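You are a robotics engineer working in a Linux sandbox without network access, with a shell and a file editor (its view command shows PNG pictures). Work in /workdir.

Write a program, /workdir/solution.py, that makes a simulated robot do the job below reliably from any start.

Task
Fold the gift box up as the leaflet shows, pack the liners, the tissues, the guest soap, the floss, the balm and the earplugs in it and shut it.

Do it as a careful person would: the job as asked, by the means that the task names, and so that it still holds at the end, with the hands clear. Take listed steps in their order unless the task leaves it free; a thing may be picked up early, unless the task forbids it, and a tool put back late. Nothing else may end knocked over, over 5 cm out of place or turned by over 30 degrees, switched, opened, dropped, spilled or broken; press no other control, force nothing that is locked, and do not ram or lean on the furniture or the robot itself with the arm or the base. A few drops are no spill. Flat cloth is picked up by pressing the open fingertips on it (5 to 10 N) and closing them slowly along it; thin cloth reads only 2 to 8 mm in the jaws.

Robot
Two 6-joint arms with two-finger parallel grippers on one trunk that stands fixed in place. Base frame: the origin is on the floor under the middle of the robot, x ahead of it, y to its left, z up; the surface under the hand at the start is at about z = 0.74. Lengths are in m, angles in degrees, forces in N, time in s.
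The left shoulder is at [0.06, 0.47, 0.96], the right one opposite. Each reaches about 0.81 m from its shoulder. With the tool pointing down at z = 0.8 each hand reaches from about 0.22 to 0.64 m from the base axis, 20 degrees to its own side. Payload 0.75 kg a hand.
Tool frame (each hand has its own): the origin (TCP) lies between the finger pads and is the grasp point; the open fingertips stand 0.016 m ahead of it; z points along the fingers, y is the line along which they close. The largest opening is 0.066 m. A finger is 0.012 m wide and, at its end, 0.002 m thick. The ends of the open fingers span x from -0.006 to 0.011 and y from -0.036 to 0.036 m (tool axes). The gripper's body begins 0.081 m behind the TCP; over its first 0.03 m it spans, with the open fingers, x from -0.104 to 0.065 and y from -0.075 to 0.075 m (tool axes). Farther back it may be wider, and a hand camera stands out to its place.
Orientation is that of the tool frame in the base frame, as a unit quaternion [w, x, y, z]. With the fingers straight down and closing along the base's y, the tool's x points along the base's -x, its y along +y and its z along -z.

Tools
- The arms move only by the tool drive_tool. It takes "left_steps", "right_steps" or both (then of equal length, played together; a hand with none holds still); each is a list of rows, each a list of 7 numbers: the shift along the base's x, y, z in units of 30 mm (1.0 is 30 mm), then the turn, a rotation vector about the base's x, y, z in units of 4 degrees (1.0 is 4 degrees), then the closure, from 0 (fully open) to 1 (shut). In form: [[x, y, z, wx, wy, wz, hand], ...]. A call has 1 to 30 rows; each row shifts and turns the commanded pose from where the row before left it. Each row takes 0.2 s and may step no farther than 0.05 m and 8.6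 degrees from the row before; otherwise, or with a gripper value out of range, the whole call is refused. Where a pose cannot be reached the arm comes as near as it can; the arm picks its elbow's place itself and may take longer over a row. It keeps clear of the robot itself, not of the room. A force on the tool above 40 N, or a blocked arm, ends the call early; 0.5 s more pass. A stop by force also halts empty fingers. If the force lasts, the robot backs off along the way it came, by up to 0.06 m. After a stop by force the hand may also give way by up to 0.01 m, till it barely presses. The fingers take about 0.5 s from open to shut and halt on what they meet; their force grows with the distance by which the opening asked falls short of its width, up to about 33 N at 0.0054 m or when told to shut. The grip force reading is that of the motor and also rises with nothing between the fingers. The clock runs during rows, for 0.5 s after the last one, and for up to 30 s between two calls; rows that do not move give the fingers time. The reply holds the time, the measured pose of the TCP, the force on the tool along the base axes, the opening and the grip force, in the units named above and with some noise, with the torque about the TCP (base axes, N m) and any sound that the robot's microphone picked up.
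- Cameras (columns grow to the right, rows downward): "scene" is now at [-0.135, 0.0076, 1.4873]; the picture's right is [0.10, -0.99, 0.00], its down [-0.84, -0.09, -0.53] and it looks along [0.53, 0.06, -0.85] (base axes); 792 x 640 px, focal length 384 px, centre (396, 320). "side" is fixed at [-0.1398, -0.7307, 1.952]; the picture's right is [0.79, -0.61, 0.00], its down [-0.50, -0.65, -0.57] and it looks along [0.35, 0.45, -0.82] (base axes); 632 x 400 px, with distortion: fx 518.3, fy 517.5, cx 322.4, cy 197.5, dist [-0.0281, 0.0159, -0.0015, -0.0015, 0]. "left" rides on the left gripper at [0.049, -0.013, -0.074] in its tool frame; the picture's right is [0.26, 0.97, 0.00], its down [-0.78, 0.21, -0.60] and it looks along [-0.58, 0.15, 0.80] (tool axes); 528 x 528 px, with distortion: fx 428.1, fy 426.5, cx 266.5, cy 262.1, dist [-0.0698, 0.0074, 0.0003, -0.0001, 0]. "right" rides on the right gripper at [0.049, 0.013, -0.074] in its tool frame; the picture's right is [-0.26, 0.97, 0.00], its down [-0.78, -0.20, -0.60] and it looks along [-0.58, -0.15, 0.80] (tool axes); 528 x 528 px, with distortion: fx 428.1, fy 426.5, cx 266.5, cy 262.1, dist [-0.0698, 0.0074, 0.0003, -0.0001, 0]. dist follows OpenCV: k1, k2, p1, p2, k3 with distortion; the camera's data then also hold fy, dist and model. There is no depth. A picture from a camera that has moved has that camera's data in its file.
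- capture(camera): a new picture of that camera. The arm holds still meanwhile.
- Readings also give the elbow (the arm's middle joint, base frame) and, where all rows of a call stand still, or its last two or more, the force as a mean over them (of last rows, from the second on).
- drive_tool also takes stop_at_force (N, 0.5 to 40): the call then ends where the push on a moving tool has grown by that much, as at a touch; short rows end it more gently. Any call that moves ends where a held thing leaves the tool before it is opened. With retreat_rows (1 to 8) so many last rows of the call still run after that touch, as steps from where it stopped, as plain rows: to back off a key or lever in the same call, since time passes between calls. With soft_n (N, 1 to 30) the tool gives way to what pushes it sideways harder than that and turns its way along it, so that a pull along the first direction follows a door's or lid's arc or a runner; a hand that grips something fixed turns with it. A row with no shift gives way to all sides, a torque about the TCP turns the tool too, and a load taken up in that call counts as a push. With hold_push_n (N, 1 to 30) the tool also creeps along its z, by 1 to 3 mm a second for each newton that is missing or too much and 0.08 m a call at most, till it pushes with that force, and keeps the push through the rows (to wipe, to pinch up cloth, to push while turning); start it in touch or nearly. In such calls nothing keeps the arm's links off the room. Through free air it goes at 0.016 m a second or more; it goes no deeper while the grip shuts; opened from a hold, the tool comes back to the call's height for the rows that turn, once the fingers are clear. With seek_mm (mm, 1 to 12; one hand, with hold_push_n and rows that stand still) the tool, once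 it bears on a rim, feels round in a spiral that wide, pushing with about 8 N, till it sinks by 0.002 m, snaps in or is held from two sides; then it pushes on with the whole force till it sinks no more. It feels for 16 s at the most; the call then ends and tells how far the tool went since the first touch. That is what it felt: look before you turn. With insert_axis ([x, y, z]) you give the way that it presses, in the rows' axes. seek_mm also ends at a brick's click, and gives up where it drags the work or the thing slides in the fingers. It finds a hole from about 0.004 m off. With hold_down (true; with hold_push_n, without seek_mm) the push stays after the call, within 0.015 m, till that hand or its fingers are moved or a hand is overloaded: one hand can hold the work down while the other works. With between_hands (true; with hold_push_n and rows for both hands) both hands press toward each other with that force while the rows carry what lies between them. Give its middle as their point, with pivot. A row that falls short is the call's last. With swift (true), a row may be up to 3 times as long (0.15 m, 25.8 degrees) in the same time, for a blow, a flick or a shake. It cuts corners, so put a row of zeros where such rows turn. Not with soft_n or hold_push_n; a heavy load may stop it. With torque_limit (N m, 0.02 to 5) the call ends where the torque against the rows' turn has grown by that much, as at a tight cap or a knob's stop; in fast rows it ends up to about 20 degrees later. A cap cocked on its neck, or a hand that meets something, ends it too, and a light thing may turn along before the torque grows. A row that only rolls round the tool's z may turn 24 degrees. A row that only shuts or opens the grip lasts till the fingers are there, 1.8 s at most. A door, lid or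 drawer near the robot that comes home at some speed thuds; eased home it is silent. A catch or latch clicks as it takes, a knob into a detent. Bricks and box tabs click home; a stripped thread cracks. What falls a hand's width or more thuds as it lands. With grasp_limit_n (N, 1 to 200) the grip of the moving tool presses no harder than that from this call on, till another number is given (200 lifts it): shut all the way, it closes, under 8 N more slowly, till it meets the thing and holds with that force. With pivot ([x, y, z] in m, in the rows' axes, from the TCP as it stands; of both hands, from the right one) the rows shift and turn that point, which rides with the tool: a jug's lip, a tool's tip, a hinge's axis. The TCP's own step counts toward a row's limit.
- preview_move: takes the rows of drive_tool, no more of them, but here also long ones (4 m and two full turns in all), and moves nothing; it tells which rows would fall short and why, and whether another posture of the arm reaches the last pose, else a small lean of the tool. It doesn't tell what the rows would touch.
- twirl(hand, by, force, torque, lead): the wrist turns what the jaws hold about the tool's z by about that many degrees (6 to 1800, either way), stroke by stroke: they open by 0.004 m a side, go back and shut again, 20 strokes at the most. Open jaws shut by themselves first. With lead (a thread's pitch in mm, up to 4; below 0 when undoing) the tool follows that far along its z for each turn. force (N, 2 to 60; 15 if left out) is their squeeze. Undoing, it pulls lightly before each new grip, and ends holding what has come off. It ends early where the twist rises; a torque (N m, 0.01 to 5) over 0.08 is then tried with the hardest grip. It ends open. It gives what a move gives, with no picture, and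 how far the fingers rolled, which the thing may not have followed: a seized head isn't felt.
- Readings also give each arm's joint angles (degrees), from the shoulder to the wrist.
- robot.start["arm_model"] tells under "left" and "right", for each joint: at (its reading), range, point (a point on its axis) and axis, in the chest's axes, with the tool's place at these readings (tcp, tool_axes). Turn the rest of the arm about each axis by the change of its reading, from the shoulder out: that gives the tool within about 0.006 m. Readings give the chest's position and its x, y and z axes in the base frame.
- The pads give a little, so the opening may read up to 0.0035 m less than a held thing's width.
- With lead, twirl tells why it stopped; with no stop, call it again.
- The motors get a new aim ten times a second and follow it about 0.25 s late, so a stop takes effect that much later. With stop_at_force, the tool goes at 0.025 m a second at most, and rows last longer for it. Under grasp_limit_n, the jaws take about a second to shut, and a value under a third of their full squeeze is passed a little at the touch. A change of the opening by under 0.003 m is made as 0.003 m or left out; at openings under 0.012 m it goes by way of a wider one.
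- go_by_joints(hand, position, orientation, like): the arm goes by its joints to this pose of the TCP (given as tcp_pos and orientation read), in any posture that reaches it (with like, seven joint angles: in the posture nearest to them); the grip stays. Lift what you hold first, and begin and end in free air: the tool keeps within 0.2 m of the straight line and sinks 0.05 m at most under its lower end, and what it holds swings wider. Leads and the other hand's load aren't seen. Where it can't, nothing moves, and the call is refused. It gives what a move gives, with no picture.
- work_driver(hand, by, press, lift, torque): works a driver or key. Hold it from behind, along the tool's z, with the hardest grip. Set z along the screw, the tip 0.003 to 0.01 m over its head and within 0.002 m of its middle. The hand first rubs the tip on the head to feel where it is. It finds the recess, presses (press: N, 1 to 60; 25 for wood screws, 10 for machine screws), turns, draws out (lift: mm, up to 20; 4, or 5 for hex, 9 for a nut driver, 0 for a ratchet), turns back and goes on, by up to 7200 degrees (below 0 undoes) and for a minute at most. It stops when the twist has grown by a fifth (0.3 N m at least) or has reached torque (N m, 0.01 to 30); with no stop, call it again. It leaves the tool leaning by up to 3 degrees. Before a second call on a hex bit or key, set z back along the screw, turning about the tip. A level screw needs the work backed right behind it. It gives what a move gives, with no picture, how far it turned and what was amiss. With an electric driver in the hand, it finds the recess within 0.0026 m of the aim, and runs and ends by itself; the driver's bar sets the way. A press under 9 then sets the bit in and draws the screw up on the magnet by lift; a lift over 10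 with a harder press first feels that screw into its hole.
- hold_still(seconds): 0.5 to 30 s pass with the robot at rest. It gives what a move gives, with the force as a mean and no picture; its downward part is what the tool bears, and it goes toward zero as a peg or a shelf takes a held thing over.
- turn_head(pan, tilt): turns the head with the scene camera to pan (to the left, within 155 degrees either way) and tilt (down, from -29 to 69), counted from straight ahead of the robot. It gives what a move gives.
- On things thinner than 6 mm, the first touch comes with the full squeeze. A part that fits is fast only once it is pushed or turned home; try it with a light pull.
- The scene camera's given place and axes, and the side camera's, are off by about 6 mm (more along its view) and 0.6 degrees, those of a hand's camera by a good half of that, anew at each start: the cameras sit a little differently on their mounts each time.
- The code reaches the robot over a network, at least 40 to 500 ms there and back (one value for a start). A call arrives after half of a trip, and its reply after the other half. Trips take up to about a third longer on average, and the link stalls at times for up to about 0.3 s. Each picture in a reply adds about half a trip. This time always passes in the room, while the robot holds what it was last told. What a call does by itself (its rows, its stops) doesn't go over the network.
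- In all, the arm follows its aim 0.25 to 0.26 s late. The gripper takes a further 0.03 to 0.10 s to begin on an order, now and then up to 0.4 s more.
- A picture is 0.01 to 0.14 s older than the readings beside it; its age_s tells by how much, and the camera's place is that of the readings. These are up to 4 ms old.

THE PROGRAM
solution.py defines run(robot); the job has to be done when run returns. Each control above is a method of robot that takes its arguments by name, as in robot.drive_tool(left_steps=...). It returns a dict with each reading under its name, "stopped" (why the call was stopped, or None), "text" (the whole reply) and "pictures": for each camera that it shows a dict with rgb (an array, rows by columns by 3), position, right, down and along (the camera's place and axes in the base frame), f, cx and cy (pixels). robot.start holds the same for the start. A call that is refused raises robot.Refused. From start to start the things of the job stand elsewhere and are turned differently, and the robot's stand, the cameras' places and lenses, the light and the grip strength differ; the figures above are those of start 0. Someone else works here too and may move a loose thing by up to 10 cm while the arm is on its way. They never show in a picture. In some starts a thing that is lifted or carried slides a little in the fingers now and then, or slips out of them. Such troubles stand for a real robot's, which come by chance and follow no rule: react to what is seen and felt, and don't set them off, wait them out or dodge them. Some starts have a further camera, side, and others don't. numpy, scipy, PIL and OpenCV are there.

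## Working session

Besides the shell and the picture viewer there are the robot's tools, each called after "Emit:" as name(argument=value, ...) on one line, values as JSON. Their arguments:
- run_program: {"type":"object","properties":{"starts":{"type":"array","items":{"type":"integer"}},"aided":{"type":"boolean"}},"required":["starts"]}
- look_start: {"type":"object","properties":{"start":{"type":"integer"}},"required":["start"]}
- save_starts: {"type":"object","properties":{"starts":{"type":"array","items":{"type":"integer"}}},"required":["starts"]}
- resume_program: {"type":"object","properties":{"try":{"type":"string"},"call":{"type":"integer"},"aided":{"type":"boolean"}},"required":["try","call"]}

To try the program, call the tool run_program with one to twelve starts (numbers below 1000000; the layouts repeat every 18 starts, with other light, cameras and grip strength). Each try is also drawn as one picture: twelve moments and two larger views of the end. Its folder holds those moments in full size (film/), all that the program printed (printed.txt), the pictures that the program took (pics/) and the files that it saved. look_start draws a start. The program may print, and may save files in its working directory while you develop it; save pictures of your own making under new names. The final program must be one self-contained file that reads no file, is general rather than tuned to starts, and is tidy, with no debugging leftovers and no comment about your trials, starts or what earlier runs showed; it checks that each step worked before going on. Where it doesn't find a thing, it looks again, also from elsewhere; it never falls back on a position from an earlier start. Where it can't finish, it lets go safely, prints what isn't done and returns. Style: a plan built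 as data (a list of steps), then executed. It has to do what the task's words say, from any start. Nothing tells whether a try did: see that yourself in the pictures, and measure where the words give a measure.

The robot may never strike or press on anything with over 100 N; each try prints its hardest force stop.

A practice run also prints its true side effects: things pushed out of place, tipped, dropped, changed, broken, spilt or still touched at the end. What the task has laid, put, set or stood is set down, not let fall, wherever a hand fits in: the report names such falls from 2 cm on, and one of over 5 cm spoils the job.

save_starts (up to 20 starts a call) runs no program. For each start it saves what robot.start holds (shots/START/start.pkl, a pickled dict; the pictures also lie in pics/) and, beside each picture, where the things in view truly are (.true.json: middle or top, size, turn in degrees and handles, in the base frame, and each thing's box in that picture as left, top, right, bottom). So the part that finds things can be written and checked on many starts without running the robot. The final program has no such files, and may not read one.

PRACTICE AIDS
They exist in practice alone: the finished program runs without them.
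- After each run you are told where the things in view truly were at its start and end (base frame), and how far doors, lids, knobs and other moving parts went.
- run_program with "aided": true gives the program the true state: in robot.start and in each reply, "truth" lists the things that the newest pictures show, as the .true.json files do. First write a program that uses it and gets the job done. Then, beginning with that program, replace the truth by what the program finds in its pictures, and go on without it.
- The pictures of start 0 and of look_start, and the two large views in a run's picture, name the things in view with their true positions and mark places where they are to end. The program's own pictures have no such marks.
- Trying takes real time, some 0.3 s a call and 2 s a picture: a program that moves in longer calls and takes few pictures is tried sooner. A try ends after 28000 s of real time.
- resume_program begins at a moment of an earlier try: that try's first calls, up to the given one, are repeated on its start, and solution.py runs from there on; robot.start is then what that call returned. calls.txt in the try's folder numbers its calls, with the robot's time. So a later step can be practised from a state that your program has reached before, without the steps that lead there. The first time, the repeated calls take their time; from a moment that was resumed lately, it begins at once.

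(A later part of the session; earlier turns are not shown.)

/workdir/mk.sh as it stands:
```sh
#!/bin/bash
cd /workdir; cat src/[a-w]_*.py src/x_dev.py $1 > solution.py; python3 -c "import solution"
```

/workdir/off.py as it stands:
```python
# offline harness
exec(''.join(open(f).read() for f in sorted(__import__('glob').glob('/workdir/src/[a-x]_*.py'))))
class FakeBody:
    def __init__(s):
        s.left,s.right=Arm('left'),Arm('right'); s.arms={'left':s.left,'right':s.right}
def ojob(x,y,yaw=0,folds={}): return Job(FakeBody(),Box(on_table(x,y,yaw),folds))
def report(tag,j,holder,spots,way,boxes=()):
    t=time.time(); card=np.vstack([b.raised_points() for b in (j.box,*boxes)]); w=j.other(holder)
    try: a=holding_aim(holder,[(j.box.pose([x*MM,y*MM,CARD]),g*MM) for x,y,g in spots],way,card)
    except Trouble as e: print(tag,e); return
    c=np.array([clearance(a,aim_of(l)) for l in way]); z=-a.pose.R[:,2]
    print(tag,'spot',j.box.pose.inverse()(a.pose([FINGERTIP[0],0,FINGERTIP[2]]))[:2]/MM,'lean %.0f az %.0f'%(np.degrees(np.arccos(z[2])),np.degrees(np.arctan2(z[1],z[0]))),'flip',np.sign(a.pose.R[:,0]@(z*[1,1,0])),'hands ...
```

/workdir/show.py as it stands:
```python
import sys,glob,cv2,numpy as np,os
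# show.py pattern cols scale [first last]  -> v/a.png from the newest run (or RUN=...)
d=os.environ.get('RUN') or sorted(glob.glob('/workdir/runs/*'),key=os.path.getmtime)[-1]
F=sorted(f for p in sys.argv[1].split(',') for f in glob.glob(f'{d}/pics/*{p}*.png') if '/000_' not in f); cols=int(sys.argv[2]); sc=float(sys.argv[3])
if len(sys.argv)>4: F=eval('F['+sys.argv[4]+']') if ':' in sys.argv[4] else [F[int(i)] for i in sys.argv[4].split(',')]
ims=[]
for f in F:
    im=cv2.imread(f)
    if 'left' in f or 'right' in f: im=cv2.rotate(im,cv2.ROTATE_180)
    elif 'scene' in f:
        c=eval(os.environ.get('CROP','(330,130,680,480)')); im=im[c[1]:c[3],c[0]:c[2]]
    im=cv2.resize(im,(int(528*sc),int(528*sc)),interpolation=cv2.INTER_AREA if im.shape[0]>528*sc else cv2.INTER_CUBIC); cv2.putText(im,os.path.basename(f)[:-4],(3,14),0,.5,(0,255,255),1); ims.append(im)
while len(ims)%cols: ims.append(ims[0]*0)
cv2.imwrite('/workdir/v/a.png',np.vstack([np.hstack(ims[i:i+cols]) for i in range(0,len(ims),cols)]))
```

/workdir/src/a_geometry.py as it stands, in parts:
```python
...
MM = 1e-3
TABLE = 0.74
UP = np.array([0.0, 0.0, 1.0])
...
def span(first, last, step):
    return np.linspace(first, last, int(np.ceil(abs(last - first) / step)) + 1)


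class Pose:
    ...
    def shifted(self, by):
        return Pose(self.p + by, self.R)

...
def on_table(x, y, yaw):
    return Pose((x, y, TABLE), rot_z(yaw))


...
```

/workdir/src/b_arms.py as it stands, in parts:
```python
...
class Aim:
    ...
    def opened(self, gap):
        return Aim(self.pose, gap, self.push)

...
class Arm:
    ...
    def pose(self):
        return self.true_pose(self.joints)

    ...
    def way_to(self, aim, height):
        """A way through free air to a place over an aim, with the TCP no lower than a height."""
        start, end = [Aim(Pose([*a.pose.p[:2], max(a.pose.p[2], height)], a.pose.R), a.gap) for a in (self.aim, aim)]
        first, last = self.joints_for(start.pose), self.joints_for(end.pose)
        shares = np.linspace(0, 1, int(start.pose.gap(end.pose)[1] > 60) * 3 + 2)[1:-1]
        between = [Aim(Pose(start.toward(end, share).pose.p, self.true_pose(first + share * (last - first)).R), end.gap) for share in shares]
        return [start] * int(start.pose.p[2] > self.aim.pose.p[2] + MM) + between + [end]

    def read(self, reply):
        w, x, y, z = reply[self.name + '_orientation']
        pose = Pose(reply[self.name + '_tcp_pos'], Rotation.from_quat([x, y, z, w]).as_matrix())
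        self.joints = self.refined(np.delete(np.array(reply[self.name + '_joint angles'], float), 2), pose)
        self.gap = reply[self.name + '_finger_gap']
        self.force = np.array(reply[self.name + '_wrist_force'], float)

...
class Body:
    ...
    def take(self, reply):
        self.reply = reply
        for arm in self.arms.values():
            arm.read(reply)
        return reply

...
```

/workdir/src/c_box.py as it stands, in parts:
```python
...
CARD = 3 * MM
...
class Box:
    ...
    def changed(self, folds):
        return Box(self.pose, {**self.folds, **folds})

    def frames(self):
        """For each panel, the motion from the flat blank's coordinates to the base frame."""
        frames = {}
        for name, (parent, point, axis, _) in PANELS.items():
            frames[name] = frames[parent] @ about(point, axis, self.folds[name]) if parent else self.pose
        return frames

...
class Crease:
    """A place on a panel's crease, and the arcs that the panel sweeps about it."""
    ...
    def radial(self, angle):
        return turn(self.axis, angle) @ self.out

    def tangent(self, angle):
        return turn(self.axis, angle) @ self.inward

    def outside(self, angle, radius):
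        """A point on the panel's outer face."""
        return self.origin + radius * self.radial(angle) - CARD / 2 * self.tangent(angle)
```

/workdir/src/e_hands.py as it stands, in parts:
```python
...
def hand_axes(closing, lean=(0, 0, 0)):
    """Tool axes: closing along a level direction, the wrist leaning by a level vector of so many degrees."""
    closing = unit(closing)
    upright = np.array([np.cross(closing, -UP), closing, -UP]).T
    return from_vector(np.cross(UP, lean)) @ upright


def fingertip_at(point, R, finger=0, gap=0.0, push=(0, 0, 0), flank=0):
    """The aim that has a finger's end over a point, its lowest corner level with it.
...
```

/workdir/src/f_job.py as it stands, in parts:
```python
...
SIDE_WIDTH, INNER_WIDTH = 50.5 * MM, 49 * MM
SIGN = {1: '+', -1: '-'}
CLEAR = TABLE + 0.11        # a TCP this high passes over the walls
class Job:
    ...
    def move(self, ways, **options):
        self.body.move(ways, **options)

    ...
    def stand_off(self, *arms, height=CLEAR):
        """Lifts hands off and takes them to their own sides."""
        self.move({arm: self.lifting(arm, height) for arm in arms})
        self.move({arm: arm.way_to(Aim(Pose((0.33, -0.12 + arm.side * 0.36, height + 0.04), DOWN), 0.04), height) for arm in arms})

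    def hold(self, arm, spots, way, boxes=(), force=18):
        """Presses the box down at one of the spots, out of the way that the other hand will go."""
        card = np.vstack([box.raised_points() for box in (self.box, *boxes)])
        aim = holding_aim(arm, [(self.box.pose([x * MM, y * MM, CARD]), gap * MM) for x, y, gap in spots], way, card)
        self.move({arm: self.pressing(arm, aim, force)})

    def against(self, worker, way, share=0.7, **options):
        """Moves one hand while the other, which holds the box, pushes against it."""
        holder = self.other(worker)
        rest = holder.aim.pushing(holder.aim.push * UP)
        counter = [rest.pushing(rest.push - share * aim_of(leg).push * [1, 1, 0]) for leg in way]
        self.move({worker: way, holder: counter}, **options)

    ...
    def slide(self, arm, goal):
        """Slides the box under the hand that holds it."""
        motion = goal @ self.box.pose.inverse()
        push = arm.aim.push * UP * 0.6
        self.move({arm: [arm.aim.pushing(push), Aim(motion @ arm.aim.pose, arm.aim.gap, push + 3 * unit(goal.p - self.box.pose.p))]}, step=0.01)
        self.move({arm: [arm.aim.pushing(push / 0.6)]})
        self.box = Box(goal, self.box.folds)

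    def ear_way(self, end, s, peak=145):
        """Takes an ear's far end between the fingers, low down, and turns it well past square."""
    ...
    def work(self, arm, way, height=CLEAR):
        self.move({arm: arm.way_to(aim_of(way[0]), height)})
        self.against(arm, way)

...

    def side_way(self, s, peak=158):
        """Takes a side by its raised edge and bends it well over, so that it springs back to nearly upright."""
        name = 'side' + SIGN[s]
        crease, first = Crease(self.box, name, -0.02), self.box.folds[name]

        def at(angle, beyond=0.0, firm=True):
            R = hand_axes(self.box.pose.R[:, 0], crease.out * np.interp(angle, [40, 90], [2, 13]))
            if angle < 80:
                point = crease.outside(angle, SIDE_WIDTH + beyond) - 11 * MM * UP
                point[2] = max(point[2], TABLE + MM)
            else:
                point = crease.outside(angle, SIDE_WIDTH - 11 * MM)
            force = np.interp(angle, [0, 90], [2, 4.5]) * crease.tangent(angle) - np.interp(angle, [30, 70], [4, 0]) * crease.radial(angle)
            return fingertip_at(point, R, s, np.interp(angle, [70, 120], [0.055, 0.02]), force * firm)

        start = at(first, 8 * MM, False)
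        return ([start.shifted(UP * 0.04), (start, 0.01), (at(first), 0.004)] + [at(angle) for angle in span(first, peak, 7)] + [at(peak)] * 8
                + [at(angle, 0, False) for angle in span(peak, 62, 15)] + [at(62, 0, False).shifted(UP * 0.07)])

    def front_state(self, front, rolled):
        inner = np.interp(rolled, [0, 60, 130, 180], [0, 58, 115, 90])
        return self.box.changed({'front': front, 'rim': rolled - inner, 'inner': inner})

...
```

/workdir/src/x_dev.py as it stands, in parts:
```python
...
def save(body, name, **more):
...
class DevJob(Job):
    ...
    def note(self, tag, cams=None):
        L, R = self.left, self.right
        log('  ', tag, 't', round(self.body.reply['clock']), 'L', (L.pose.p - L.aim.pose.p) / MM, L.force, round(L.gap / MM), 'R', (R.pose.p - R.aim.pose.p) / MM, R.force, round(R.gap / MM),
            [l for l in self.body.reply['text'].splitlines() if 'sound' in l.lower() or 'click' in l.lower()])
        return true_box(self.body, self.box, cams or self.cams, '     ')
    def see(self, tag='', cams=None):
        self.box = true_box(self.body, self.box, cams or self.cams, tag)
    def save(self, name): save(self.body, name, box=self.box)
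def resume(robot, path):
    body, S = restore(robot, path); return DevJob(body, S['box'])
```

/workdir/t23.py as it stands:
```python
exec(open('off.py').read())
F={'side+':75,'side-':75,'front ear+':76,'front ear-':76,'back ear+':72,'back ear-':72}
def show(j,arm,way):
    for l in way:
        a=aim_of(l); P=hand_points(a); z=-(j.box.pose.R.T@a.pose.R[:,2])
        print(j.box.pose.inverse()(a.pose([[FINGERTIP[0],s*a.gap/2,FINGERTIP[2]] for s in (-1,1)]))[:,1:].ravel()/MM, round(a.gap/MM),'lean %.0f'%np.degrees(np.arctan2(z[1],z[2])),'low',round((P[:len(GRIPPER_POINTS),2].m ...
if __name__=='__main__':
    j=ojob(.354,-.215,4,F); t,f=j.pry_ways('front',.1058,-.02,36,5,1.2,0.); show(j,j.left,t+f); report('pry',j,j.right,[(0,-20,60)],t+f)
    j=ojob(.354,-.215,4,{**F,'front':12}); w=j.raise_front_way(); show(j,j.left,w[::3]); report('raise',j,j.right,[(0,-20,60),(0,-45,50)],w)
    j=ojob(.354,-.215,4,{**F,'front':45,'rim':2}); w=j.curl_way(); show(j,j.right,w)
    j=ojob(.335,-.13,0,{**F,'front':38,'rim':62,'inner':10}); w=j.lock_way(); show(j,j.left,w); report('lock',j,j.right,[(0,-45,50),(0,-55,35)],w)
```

```bash
cd /workdir; ./lg; CROP='(330,180,580,430)' python3 show.py scene,left 4 0.7 1:
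```

```text
   52,94 t 557 L [-0.3  2.  -1.1] [-4.9 10.2  5.4] 54 R [ 4.  -0.7  0.5] [-3.3 -2.7 18.9] 40 []
      call 218 box [ 336.9 -136.9] 5.8 tilt 0 {'inner': 83.2, 'front': 59.2, 'back ear+': 77.0, 'front ear+': 79.9, 'back ear-': 70.5, 'front ear-': 77.5, 'side+': 76.2, 'side-': 71.9}
   82,76 t 561 L [-0.   2.1 -2.1] [-6.  10.9  4.6] 44 R [ 4.  -0.7  0.5] [-2.9 -1.4 19.5] 40 []
      call 220 box [ 337.2 -136.9] 5.5 tilt 0 {'rim': 2.3, 'inner': 67.4, 'front': 88.0, 'back ear+': 77.0, 'front ear+': 91.4, 'front ear-': 96.4, 'back ear-': 70.5}
   85,102 t 563 L [ 1.2 -0.2  9.9] [-8.5 19.8 15.9] 40 R [ 4.2 -0.9  0.4] [-3.2 -1.9 18.2] 40 []
      call 222 box [ 337.1 -136.8] 5.6 tilt 0 {'inner': 66.1, 'rim': 8.7, 'front': 93.2, 'back ear+': 77.0, 'front ear+': 101.2, 'back ear-': 70.5, 'front ear-': 106.9}
   87,140 t 565 L [ 3.  -6.6 26.7] [-10.2  15.9  20.5] 27 R [ 4.5 -1.4  0.4] [-7.2 -0.7 17.6] 40 []
      call 224 box [ 337.9 -137.7] 5.7 tilt 0 {'inner': 69.1, 'rim': 6.7, 'front': 98.4, 'back ear+': 77.0, 'back ear-': 70.5, 'front ear+': 126.4, 'front ear-': 128.9, 'side+': 72.3}
   180 t 567 L [  4.6 -12.   38.4] [-7.4 14.6 21.4] 10 R [ 4.6 -1.3  0.4] [-5.2 -2.5 18.1] 40 []
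      call 226 box [ 337.9 -137.8] 5.7 tilt 0 {'rim': 7.5, 'inner': 69.0, 'front': 100.9, 'back ear+': 77.0, 'back ear-': 70.5, 'front ear+': 135.4, 'front ear-': 135.5, 'side+': 70.6}
   pinch t 569 L [  4.7 -11.4  37.6] [-6.8 11.3 21.4] 0 R [ 4.6 -1.3  0.4] [-5.6 -2.3 18.9] 40 []
      call 228 box [ 338.1 -137.6] 5.6 tilt 0 {'rim': 7.8, 'inner': 68.8, 'front': 103.7, 'back ear+': 77.0, 'back ear-': 70.5, 'front ear+': 145.5, 'front ear-': 145.5, 'side+': 69.6}
[0.2268, -0.3711, 1.196]
left joints allow a turn about the tool's z of: [250.0, -90.0]
right joints allow a turn about the tool's z of: [110.0, -230.0]
chest position: [-0.0005, 0.0002, 0.9599]
chest axes: [[1.0, 0.0, 0.0006], [0.0, 1.0, -0.0001], [-0.0006, 0.0001, 1.0]]
head pan, tilt: [7.7, 62.0]
end call 231 box [ 338.  -137.6] 5.6 tilt 0 {'inner': 58.6, 'back ear+': 77.0, 'back ear-': 70.5, 'front': 57.7, 'front ear+': 81.4, 'side+': 71.6, 'front ear-': 82.0, 'side-': 70.7}
saved locked at call 231
```

View /workdir/v/a.png

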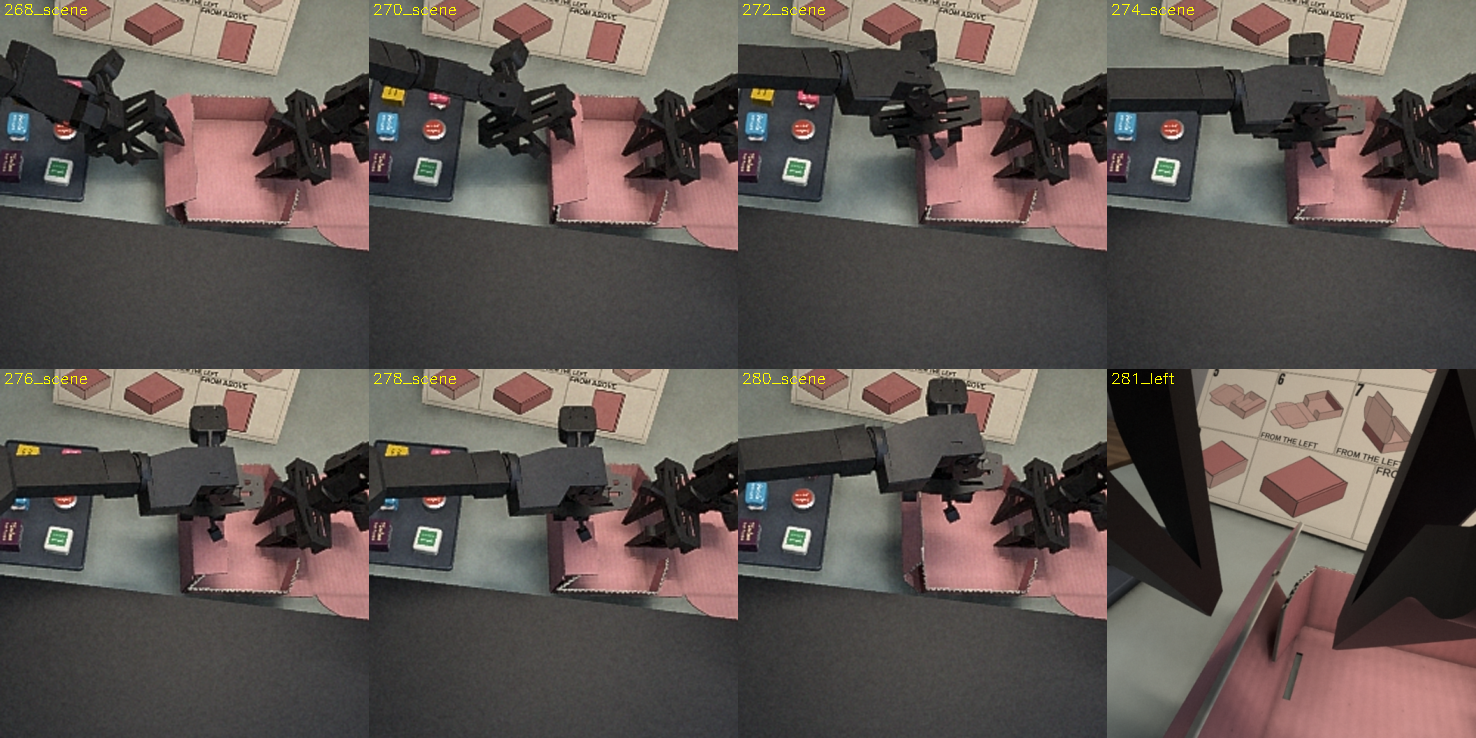

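```bash
cd /workdir; cat > exp.py <<'E'
def run(robot):
    j=resume(robot,'026_start16/sides'); L,R=j.left,j.right
    j.cams=('scene','right')
    def sway(s,force,peak=147):
        crease=Crease(j.box,'side'+SIGN[s],-.0)
        def at(angle,f=4.5):
            Rm=hand_axes(j.box.pose.R[:,0],crease.out*14)
            return fingertip_at(crease.outside(angle,SIDE_WIDTH-9*MM),Rm,s,.02,f*crease.tangent(angle))
        return [at(62,0).shifted(UP*.03),at(62,0)]+[at(a) for a in span(70,peak,8)]+[at(peak,force)]*4, [at(peak)]+[at(a,0) for a in span(peak,62,15)]+[at(62,0).shifted(UP*.07)]
    s=1
    j.hold(L,[(-40,102,60),(-55,158,60)],sway(s,10)[0])
    for force,wait in ((8,0.5),(8,28),(22,28)):
        a,b=sway(s,force); j.work(R,a); j.body.take(j.body.robot.hold_still(seconds=wait)); j.note('force %d wait %d'%(force,wait)); j.against(R,b); j.see('set')
    j.body.take(j.body.robot.hold_still(seconds=28)); j.see('later')
    j.save('plus')
E
./mk.sh exp.py
```

```text
(no output)
```

Emit:
resume_program(try="026_start16", call=132, aided=true)

```text
start 16: the program ran to its end; ended at 468 s after 28 calls; force stops 0; side effects: care box front is still touched; picture: runs/036_start16/film.png
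truly, at the start (base frame, m): gift box middle [0.339, -0.138, 0.741], turned -178.0 degrees; liners middle [0.446, 0.136, 0.757], turned -178.0 degrees; gift box inside top [0.339, -0.139, 0.743], turned -178.0 degrees; tissues middle [0.365, 0.212, 0.757], turned -174.0 degrees; guest soap middle [0.444, 0.214, 0.754], turned 178.0 degrees; floss middle [0.29, 0.132, 0.752], turned 87.0 degrees; balm middle [0.368, 0.134, 0.753], turned 102.0 degrees; earplugs middle [0.288, 0.21, 0.756], turned -176.0 degrees; gift box front wall middle [0.336, -0.036, 0.741], turned to -0.0 degrees (shut 90.0, open 0.0); gift box wall top middle [0.336, -0.008, 0.741], turned to -0.0 degrees (shut 90.0, open 0.0); gift box inner wall middle [0.335, 0.02, 0.741], turned to -0.0 degrees (shut 90.0, open 0.0); gift box left front ear middle [0.463, -0.032, 0.741], turned to -0.0 degrees (shut 90.0, open 0.0); goods tray middle [0.367, 0.173, 0.746], turned 92.0 degrees; gift box right front ear middle [0.21, -0.039, 0.741], turned to -0.0 degrees (shut 90.0, open 0.0); gift box left side middle [0.466, -0.134, 0.741], turned to 0.0 degrees (shut 90.0, open 0.0); gift box right side middle [0.213, -0.141, 0.741], turned to 0.0 degrees (shut 90.0, open 0.0)
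truly, at the end (base frame, m): gift box middle [0.35, -0.224, 0.742], turned -179.0 degrees; liners middle [0.446, 0.136, 0.757], turned -178.0 degrees; gift box inside top [0.35, -0.226, 0.743], turned -179.0 degrees; tissues middle [0.365, 0.212, 0.757], turned -174.0 degrees; guest soap middle [0.444, 0.214, 0.754], turned 178.0 degrees; floss middle [0.29, 0.132, 0.752], turned 87.0 degrees; balm middle [0.368, 0.134, 0.753], turned 102.0 degrees; earplugs middle [0.288, 0.21, 0.756], turned -176.0 degrees; gift box front wall middle [0.348, -0.122, 0.741], turned to -0.0 degrees (shut 90.0, open 0.0); gift box wall top middle [0.348, -0.094, 0.741], turned to 0.5 degrees (shut 90.0, open 0.0); gift box inner wall middle [0.347, -0.066, 0.742], turned to 0.0 degrees (shut 90.0, open 0.0); gift box right front ear middle [0.24, -0.124, 0.766], turned to -0.9 degrees (shut 90.0, open 0.0); gift box left side middle [0.456, -0.222, 0.766], turned to 80.7 degrees (shut 90.0, open 0.0); gift box right side middle [0.243, -0.226, 0.766], turned to 75.5 degrees (shut 90.0, open 0.0); gift box left front ear middle [0.458, -0.12, 0.766], turned to -7.4 degrees (shut 90.0, open 0.0); gift box left back ear middle [0.462, -0.323, 0.766], turned to -7.5 degrees (shut 90.0, open 0.0)
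truly, parts that move: gift box front wall turns from 90 (shut) to 0 (open) degrees: -0 at the start, -0.1 to -0 on the way, -0 at the end; gift box wall top turns from 90 (shut) to 0 (open) degrees: -0 at the start, -0 to 0.5 on the way, 0.5 at the end; gift box inner wall turns from 90 (shut) to 0 (open) degrees: -0 at the start, -0 to -0 on the way, 0 at the end; gift box left front ear turns from 90 (shut) to 0 (open) degrees: -0 at the start, -19.2 to -0 on the way, -7.4 at the end; gift box right front ear turns from 90 (shut) to 0 (open) degrees: -0 at the start, -1.1 to -0 on the way, -0.9 at the end; gift box left side turns from 90 (shut) to 0 (open) degrees: 0 at the start, 0 to 144.6 on the way, 80.7 at the end; gift box right side turns from 90 (shut) to 0 (open) degrees: 0 at the start, 0 to 75.6 on the way, 75.5 at the end; gift box lid turns from 90 (shut) to 0 (open) degrees: 0 at the start, 0 to 0 on the way, -0 at the end
```

```bash
cd /workdir; ./lg
```

```text
   force 8 wait 0 t 358 L [-0.9 -2.5 -0.4] [-9.1 12.6 19.2] 60 R [1.2 3.  5.3] [11.4  5.1  0.8] 20 []
      call 138 box [ 352.9 -222.7] 2.5 tilt 0 {'side+': 136.5, 'front ear-': -1.0, 'back ear+': -2.7, 'front ear+': -2.6, 'side-': 75.6}
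set call 141 box [ 353.  -222.7] 2.5 tilt 0 {'front ear-': -1.0, 'side+': 80.2, 'side-': 75.6, 'back ear+': -1.1, 'front ear+': -1.1}
   force 8 wait 28 t 396 L [-0.7 -2.8 -0.4] [-5.8  3.1 20.6] 60 R [-0.6  2.2  5. ] [ 4.1 -0.2  0.1] 20 []
      call 146 box [ 352.7 -223.1] 2.2 tilt 0 {'side+': 137.4, 'front ear-': -1.0, 'back ear+': -5.1, 'front ear+': -5.0, 'side-': 75.5}
set call 149 box [ 352.7 -223.1] 2.2 tilt 0 {'front ear-': -1.0, 'side+': 82.1, 'side-': 75.5, 'back ear+': -0.8, 'front ear+': -0.8}
   force 22 wait 28 t 434 L [ 0.2 -2.3 -0.6] [-8.4 -0.1 18.7] 60 R [-5.2  1.2  0.8] [ 8.2 -0.8  3.5] 21 []
      call 154 box [ 350.9 -224.3] 1.3 tilt 0 {'side+': 144.6, 'front ear-': -1.0, 'back ear+': -19.6, 'front ear+': -19.2, 'side-': 75.5}
set call 157 box [ 350.8 -224.1] 1.3 tilt 0 {'front ear-': -1.0, 'side+': 80.7, 'side-': 75.5, 'back ear+': -7.5, 'front ear+': -7.4}
later call 160 box [ 350.3 -223.9] 1.1 tilt 0 {'front ear-': -0.9, 'side+': 80.7, 'side-': 75.5, 'front ear+': -7.4, 'back ear+': -7.5}
saved plus at call 160
```

```bash
cd /workdir; cat > exp.py <<'E'
def run(robot):
    j=resume(robot,'036_start16/plus'); L,R=j.left,j.right
    j.cams=('scene','right')
    def sway(s,force,peak=147):
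        crease=Crease(j.box,'side'+SIGN[s],-.0)
        def at(angle,f=4.5):
            Rm=hand_axes(j.box.pose.R[:,0],crease.out*14)
            return fingertip_at(crease.outside(angle,SIDE_WIDTH-9*MM),Rm,s,np.interp(angle,[70,120],[.045,.02]),f*crease.tangent(angle))
        return [at(62,0).shifted(UP*.03),at(62,0)]+[at(a) for a in span(70,peak,8)]+[at(peak,force)]*4, [at(peak)]+[at(a,0) for a in span(peak,68,8)]+[at(68,0).shifted(UP*.07)]
    s=1
    for force,peak in ((2,100),(8,147),(22,147)):
        a,b=sway(s,force,peak); j.work(R,a); j.note('force %d'%(force)); j.against(R,b); j.see('set')
    j.body.take(j.body.robot.hold_still(seconds=28)); j.see('later')
    j.save('plus')
E
./mk.sh exp.py
```

```text
(no output)
```

Emit:
resume_program(try="036_start16", call=160, aided=true)

```text
start 16: the program ran to its end; ended at 526 s after 24 calls; force stops 0; side effects: care box front is still touched; picture: runs/037_start16/film.png
truly, at the start (base frame, m): gift box middle [0.339, -0.138, 0.741], turned -178.0 degrees; liners middle [0.446, 0.136, 0.757], turned -178.0 degrees; gift box inside top [0.339, -0.139, 0.743], turned -178.0 degrees; tissues middle [0.365, 0.212, 0.757], turned -174.0 degrees; guest soap middle [0.444, 0.214, 0.754], turned 178.0 degrees; floss middle [0.29, 0.132, 0.752], turned 87.0 degrees; balm middle [0.368, 0.134, 0.753], turned 102.0 degrees; earplugs middle [0.288, 0.21, 0.756], turned -176.0 degrees; gift box front wall middle [0.336, -0.036, 0.741], turned to -0.0 degrees (shut 90.0, open 0.0); gift box wall top middle [0.336, -0.008, 0.741], turned to -0.0 degrees (shut 90.0, open 0.0); gift box inner wall middle [0.335, 0.02, 0.741], turned to -0.0 degrees (shut 90.0, open 0.0); gift box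 left front ear middle [0.463, -0.032, 0.741], turned to -0.0 degrees (shut 90.0, open 0.0); goods tray middle [0.367, 0.173, 0.746], turned 92.0 degrees; gift box right front ear middle [0.21, -0.039, 0.741], turned to -0.0 degrees (shut 90.0, open 0.0); gift box left side middle [0.466, -0.134, 0.741], turned to 0.0 degrees (shut 90.0, open 0.0); gift box right side middle [0.213, -0.141, 0.741], turned to 0.0 degrees (shut 90.0, open 0.0)
truly, at the end (base frame, m): gift box middle [0.35, -0.224, 0.742], turned -179.0 degrees; liners middle [0.446, 0.136, 0.757], turned -178.0 degrees; gift box inside top [0.35, -0.226, 0.743], turned -179.0 degrees; tissues middle [0.365, 0.212, 0.757], turned -174.0 degrees; guest soap middle [0.444, 0.214, 0.754], turned 178.0 degrees; floss middle [0.29, 0.132, 0.752], turned 87.0 degrees; balm middle [0.368, 0.134, 0.753], turned 102.0 degrees; earplugs middle [0.288, 0.21, 0.756], turned -176.0 degrees; gift box front wall middle [0.348, -0.122, 0.741], turned to -0.1 degrees (shut 90.0, open 0.0); gift box wall top middle [0.348, -0.094, 0.741], turned to 0.5 degrees (shut 90.0, open 0.0); gift box inner wall middle [0.347, -0.066, 0.742], turned to 0.0 degrees (shut 90.0, open 0.0); gift box right front ear middle [0.24, -0.124, 0.766], turned to -0.9 degrees (shut 90.0, open 0.0); gift box left side middle [0.453, -0.222, 0.767], turned to 87.5 degrees (shut 90.0, open 0.0); gift box right side middle [0.242, -0.226, 0.766], turned to 75.4 degrees (shut 90.0, open 0.0); gift box left front ear middle [0.456, -0.12, 0.766], turned to -10.4 degrees (shut 90.0, open 0.0); gift box left back ear middle [0.46, -0.323, 0.766], turned to -10.5 degrees (shut 90.0, open 0.0)
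truly, parts that move: gift box front wall turns from 90 (shut) to 0 (open) degrees: -0 at the start, -0.1 to -0 on the way, -0.1 at the end; gift box wall top turns from 90 (shut) to 0 (open) degrees: -0 at the start, -0 to 0.5 on the way, 0.5 at the end; gift box inner wall turns from 90 (shut) to 0 (open) degrees: -0 at the start, -0 to -0 on the way, 0 at the end; gift box left front ear turns from 90 (shut) to 0 (open) degrees: -0 at the start, -22.9 to -0 on the way, -10.4 at the end; gift box right front ear turns from 90 (shut) to 0 (open) degrees: -0 at the start, -1.1 to -0 on the way, -0.9 at the end; gift box left side turns from 90 (shut) to 0 (open) degrees: 0 at the start, 0 to 147.1 on the way, 87.5 at the end; gift box right side turns from 90 (shut) to 0 (open) degrees: 0 at the start, 0 to 75.6 on the way, 75.4 at the end; gift box lid turns from 90 (shut) to 0 (open) degrees: 0 at the start, 0 to 0 on the way, -0 at the end
```

```bash
cd /workdir; ./lg
```

```text
   force 2 t 472 L [-0.5 -2.1 -0.4] [ 1.  -1.2 19.4] 60 R [-2.   3.3  0.8] [12.5  7.9 -4.7] 30 []
      call 164 box [ 350.2 -223.9] 1.1 tilt 0 {'side+': 98.1, 'front ear-': -0.9, 'back ear+': -7.5, 'front ear+': -7.4, 'side-': 75.5}
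set call 167 box [ 350.4 -223.9] 1.1 tilt 0 {'front ear-': -0.9, 'side+': 86.2, 'side-': 75.5, 'back ear+': -7.5, 'front ear+': -7.4}
   force 8 t 481 L [-0.4 -2.  -0.5] [-3.5  1.6 18.2] 60 R [-0.9  1.9  0.9] [ 3.8  1.3 11.7] 21 []
      call 171 box [ 350.4 -223.9] 1.2 tilt 0 {'side+': 142.8, 'front ear-': -0.9, 'back ear+': -14.3, 'front ear+': -14.1, 'side-': 75.4}
set call 174 box [ 350.4 -223.9] 1.1 tilt 0 {'front ear-': -0.9, 'side+': 86.2, 'side-': 75.4, 'back ear+': -7.6, 'front ear+': -7.6}
   force 22 t 491 L [ 0.  -2.1 -0.3] [ -0.2 -13.2  20.6] 61 R [-3.3  1.  -0.8] [ 8.3 -1.2 17.5] 20 []
      call 178 box [ 350.2 -224.1] 1.0 tilt 0 {'side+': 147.1, 'front ear-': -0.9, 'back ear+': -23.1, 'front ear+': -22.9}
set call 181 box [ 350.3 -223.9] 1.1 tilt 0 {'front ear-': -0.9, 'side+': 87.5, 'side-': 75.4, 'back ear+': -10.5, 'front ear+': -10.4}
later call 184 box [ 350.1 -223.9] 1.0 tilt 0 {'front ear-': -0.9, 'side+': 87.5, 'side-': 75.4, 'front ear+': -10.4, 'back ear+': -10.5}
saved plus at call 184
```

```bash
cd /workdir; python3 - <<'E'
s=open('src/f_job.py').read()
i=s.index('    def side_way'); k=s.index('    def front_state')
s=s[:i]+'''    def side_way(self, s, peak=147):
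        """Takes a side by its raised edge and bends it over as far as it goes, so that it springs back to upright."""
        name = 'side' + SIGN[s]
        crease, first = Crease(self.box, name, -0.01), self.box.folds[name]

        def at(angle, beyond=0.0, share=1.0):
            R = hand_axes(self.box.pose.R[:, 0], crease.out * np.interp(angle, [40, 90], [2, 12]))
            if angle < 80:
                point = crease.outside(angle, SIDE_WIDTH + beyond) - 11 * MM * UP
                point[2] = max(point[2], TABLE + MM)
            else:
                point = crease.outside(angle, SIDE_WIDTH - 10 * MM)
            force = np.interp(angle, [0, 90], [2, 4.5]) * crease.tangent(angle) - np.interp(angle, [30, 70], [4, 0]) * crease.radial(angle)
            return fingertip_at(point, R, s, np.interp(angle, [70, 125], [0.055, 0.02]), force * share)

        start, last = at(first, 10 * MM, 0), at(70, 0, 0)
        return ([start.shifted(UP * 0.04), (start, 0.01), (at(first), 0.004)] + [at(angle) for angle in span(first, peak, 7)]
                + [at(peak, share=4)] * 12 + [at(peak)] + [at(angle, 0, 0) for angle in span(peak, 70, 9)] + [last.shifted(UP * 0.05)])

    def side_grip(self, arm, s, along=0.0, lean=0.0):
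        """The aim, with open fingers, at which they would close on an upright side."""
        upright = self.box.changed({'side' + SIGN[s]: 90})
        R = hand_axes(self.box.pose.R[:, 0] * -arm.side, self.box.pose.R[:, 1] * arm.side * lean)
        return fingertip_at(upright.frames()['side' + SIGN[s]]([s * 0.126, along, CARD / 2]), R, gap=0.04)

    def straighten_way(self, arm, s):
        """Pinches a side, which leaves it as upright as its crease will stay."""
        grip = self.side_grip(arm, s)
        return [grip.shifted(UP * 0.05), (grip, 0.015)] + [grip.opened(0)] * 6 + [grip] * 3 + [grip.shifted(UP * 0.05)]

'''+s[k:]
open('src/f_job.py','w').write(s)
E
cat > exp.py <<'E'
def run(robot):
    j=resume(robot,'037_start16/plus'); L,R=j.left,j.right
    j.cams=('scene',); j.stand_off(R,L)
    j.hold(R,[(0,-20,60)],[L.aim]); j.slide(R,on_table(.385,-.222,0)); j.stand_off(R); j.see('B')
    j.hold(L,[(40,102,60),(55,158,60)],j.side_way(-1)); j.work(R,j.side_way(-1)); j.stand_off(L,R); j.see('side')
    j.hold(R,[(0,-20,60)],[L.aim]); j.slide(R,on_table(.355,-.22,0)); j.stand_off(R); j.see('E'); j.save('sides')
    for s in (1,-1):
        j.hold(L,[(-s*20,55,60),(-s*30,102,60)],j.ear_way('back',s)); j.work(R,j.ear_way('back',s)); j.stand_off(L,R); j.see('ear')
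    for s in (1,-1):
        j.hold(L,[(-s*55,158,60),(-s*72,165,35)],j.ear_way('front',s)); j.work(R,j.ear_way('front',s)); j.stand_off(L,R); j.see('ear')
    j.save('ears')
    for s in (1,-1):
        w=j.straighten_way(R,s); j.move({R:R.way_to(w[0],CLEAR)+w}); j.see('straight',('scene','right'))
    j.stand_off(R); j.see('all'); j.save('straight')
E
./mk.sh exp.py
```

```text
(no output)
```

Emit:
resume_program(try="037_start16", call=184, aided=true)

```text
start 16: the program ran to its end; ended at 733 s after 61 calls; force stops 0; side effects: none; picture: runs/038_start16/film.png
truly, at the start (base frame, m): gift box middle [0.339, -0.138, 0.741], turned -178.0 degrees; liners middle [0.446, 0.136, 0.757], turned -178.0 degrees; gift box inside top [0.339, -0.139, 0.743], turned -178.0 degrees; tissues middle [0.365, 0.212, 0.757], turned -174.0 degrees; guest soap middle [0.444, 0.214, 0.754], turned 178.0 degrees; floss middle [0.29, 0.132, 0.752], turned 87.0 degrees; balm middle [0.368, 0.134, 0.753], turned 102.0 degrees; earplugs middle [0.288, 0.21, 0.756], turned -176.0 degrees; gift box front wall middle [0.336, -0.036, 0.741], turned to -0.0 degrees (shut 90.0, open 0.0); gift box wall top middle [0.336, -0.008, 0.741], turned to -0.0 degrees (shut 90.0, open 0.0); gift box inner wall middle [0.335, 0.02, 0.741], turned to -0.0 degrees (shut 90.0, open 0.0); gift box left front ear middle [0.463, -0.032, 0.741], turned to -0.0 degrees (shut 90.0, open 0.0); goods tray middle [0.367, 0.173, 0.746], turned 92.0 degrees; gift box right front ear middle [0.21, -0.039, 0.741], turned to -0.0 degrees (shut 90.0, open 0.0); gift box left side middle [0.466, -0.134, 0.741], turned to 0.0 degrees (shut 90.0, open 0.0); gift box right side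 middle [0.213, -0.141, 0.741], turned to 0.0 degrees (shut 90.0, open 0.0)
truly, at the end (base frame, m): gift box middle [0.366, -0.211, 0.742], turned -171.0 degrees; liners middle [0.446, 0.136, 0.757], turned -178.0 degrees; gift box inside top [0.366, -0.213, 0.743], turned -171.0 degrees; tissues middle [0.365, 0.212, 0.757], turned -174.0 degrees; guest soap middle [0.444, 0.214, 0.754], turned 178.0 degrees; floss middle [0.29, 0.132, 0.752], turned 87.0 degrees; balm middle [0.368, 0.134, 0.753], turned 102.0 degrees; earplugs middle [0.288, 0.21, 0.756], turned -176.0 degrees; goods tray middle [0.367, 0.173, 0.746], turned 92.0 degrees; gift box right lid wing middle [0.282, -0.428, 0.742], turned to 0.2 degrees (shut 90.0, open 0.0); gift box lid flap middle [0.411, -0.498, 0.742], turned to 0.4 degrees (shut 90.0, open 0.0); gift box lid middle [0.397, -0.407, 0.742], turned to -0.0 degrees (shut 90.0, open 0.0); gift box right back ear middle [0.268, -0.329, 0.763], turned to -1.2 degrees (shut 90.0, open 0.0); gift box back wall middle [0.382, -0.312, 0.742], turned to 0.0 degrees (shut 90.0, open 0.0); gift box left lid wing middle [0.512, -0.392, 0.742], turned to 0.1 degrees (shut 90.0, open 0.0); gift box left back ear middle [0.452, -0.279, 0.767], turned to 76.4 degrees (shut 90.0, open 0.0)
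truly, parts that move: gift box front wall turns from 90 (shut) to 0 (open) degrees: -0 at the start, -0.1 to 0.2 on the way, 0 at the end; gift box wall top turns from 90 (shut) to 0 (open) degrees: -0 at the start, -0.2 to 0.5 on the way, 0 at the end; gift box inner wall turns from 90 (shut) to 0 (open) degrees: -0 at the start, -0 to 0.2 on the way, 0 at the end; gift box left front ear turns from 90 (shut) to 0 (open) degrees: -0 at the start, -22.9 to 140.3 on the way, 78.7 at the end; gift box right front ear turns from 90 (shut) to 0 (open) degrees: -0 at the start, -0.9 to 138.7 on the way, 73.4 at the end; gift box left side turns from 90 (shut) to 0 (open) degrees: 0 at the start, 0 to 147.1 on the way, 88.1 at the end; gift box right side turns from 90 (shut) to 0 (open) degrees: 0 at the start, 0 to 76 on the way, 60.1 at the end; gift box left back ear turns from 90 (shut) to 0 (open) degrees: -7.5 at the start, -23.1 to 135.8 on the way, 76.4 at the end
```

```bash
cd /workdir; ./lg; CROP='(360,150,660,450)' python3 show.py scene 5 0.6 1:
```

```text
B call 192 box [ 379.1 -215.4] -0.4 tilt 0 {'back ear-': -0.9, 'back ear+': -10.5}
side call 199 box [ 377.9 -211. ] -0.3 tilt 0 {'back ear-': -0.9, 'back ear+': -10.5}
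E call 205 box [ 353.1 -221. ] 0.4 tilt 0 {'back ear-': -0.9, 'back ear+': -10.5}
saved sides at call 205
ear call 212 box [ 350.9 -217.4] 0.6 tilt 0 {'back ear-': -0.9, 'back ear+': 76.7}
ear call 219 box [ 352.  -212.8] 2.3 tilt 0 {'back ear-': -1.5, 'back ear+': 76.6}
ear call 226 box [ 350.  -208.8] 2.3 tilt 0 {'back ear-': -1.4, 'back ear+': 76.6}
   CLOSE hands/deck [48  5] at [10  1] of 39
ear call 235 box [ 367.  -211.5] 8.3 tilt 0 {'back ear-': -1.2, 'back ear+': 76.4}
saved ears at call 235
straight call 239 box [ 370.2 -210.7] 8.3 tilt 0 {'side+': 88.1, 'back ear+': 76.4, 'front ear+': 78.7}
straight call 242 box [ 366.  -211.3] 9.0 tilt 0 {'side-': 60.1, 'front ear-': 73.4, 'back ear-': -1.2, 'back ear+': 76.4}
all call 245 box [ 366.  -210.9] 8.9 tilt 0 {'back ear-': -1.2, 'back ear+': 76.4}
saved straight at call 245
```

View /workdir/v/a.png

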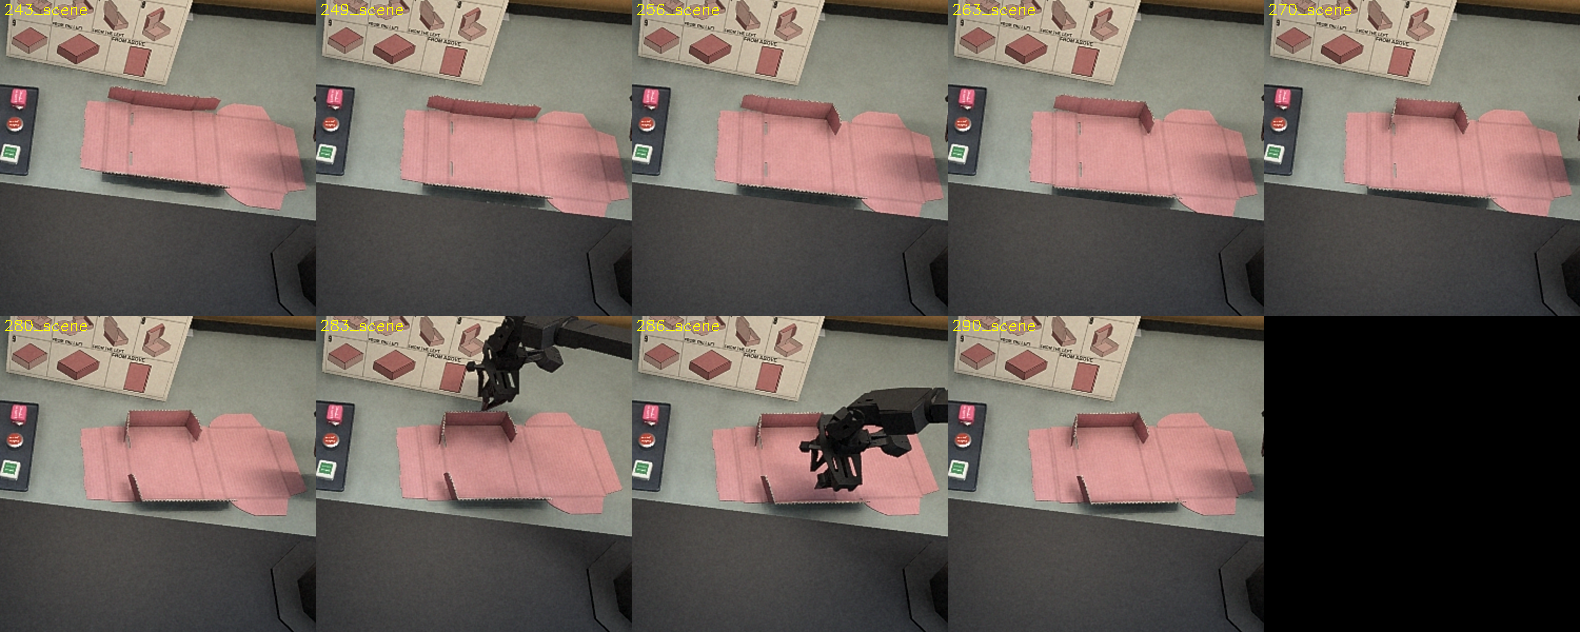

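```bash
cd /workdir; python3 - <<'E'
s=open('src/f_job.py').read()
s=s.replace("""        def at(angle, beyond=0.0, share=1.0):
            R = hand_axes(self.box.pose.R[:, 0], crease.out * np.interp(angle, [40, 90], [2, 12]))
            if angle < 80:
                point = crease.outside(angle, SIDE_WIDTH + beyond) - 11 * MM * UP""","""        def at(angle, share=1.0):
            R = hand_axes(self.box.pose.R[:, 0], crease.out * np.interp(angle, [40, 90], [2, 12]))
            if angle < 80:
                point = crease.outside(angle, SIDE_WIDTH) - 11 * MM * UP""")
s=s.replace("start, last = at(first, 10 * MM, 0), at(70, 0, 0)","start, last = at(first, 0).shifted(crease.out * 0.012), at(70, 0)")
s=s.replace("[at(angle, 0, 0) for angle in span(peak, 70, 9)]","[at(angle, 0) for angle in span(peak, 70, 9)]")
open('src/f_job.py','w').write(s)
E
cat > t24.py <<'E'
exec(open('t23.py').read().split("if __name__")[0])
for x in (.353,.38):
    j=ojob(x,-.221,0,{'side+':87,'side-':60}); w=j.side_way(-1); report('side',j,j.left,[(40,102,60),(55,158,60)],w)
E
python3 t24.py; tail -3 runs/038_start16/calls.txt; sed -n '183,187p' runs/038_start16/calls.txt; ls -l --time-style=full-iso runs/038_start16/pics | awk '{print $7,$9}' | head -4;  ls -l --time-style=full-iso runs/038_start16/ | awk '{print $7,$9}'
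```

```text
side spot [ 40. 102.] lean 27 az 104 flip 1.0 hands/deck [48  1] card 17 unreach [] 41 0.2s
side spot [ 40. 102.] lean 31 az 106 flip 1.0 hands/deck [55 22] card 19 unreach [] 41 0.2s
243 729.3 s drive_tool
244 733.1 s drive_tool
245 733.2 s capture
183 525.5 s capture
184 525.8 s capture
185 528.1 s drive_tool
186 532.0 s drive_tool
187 536.6 s drive_tool
 
00:00:00.000000000 228_right.json
00:00:00.000000000 228_right.png
00:00:00.000000000 236_scene.json
 
00:00:00.000000000 calls.txt
18:52:06.483942950 ears.pkl
18:53:00.143040855 film
00:00:00.000000000 film.png
18:52:31.925342407 log.txt
18:52:31.902020840 pics
18:46:47.795974267 printed.txt
18:49:08.228483842 sides.pkl
18:46:47.078852964 solution.py
18:52:31.925342407 straight.pkl
```

```bash
cd /workdir; cat > solution.py <<'E'
import time
def run(robot):
    t=time.time(); print('begin',time.strftime('%H:%M:%S'))
    robot.hold_still(seconds=20); print('hold20',round(time.time()-t,1)); t=time.time()
    robot.drive_tool(left_steps=[[0,0,.05,0,0,0,0]]*25); print('rows25',round(time.time()-t,1)); t=time.time()
    for c in ('scene','left'): robot.capture(camera=c); print(c,round(time.time()-t,1)); t=time.time()
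    print('end',time.strftime('%H:%M:%S'))
E
```

```text
(no output)
```

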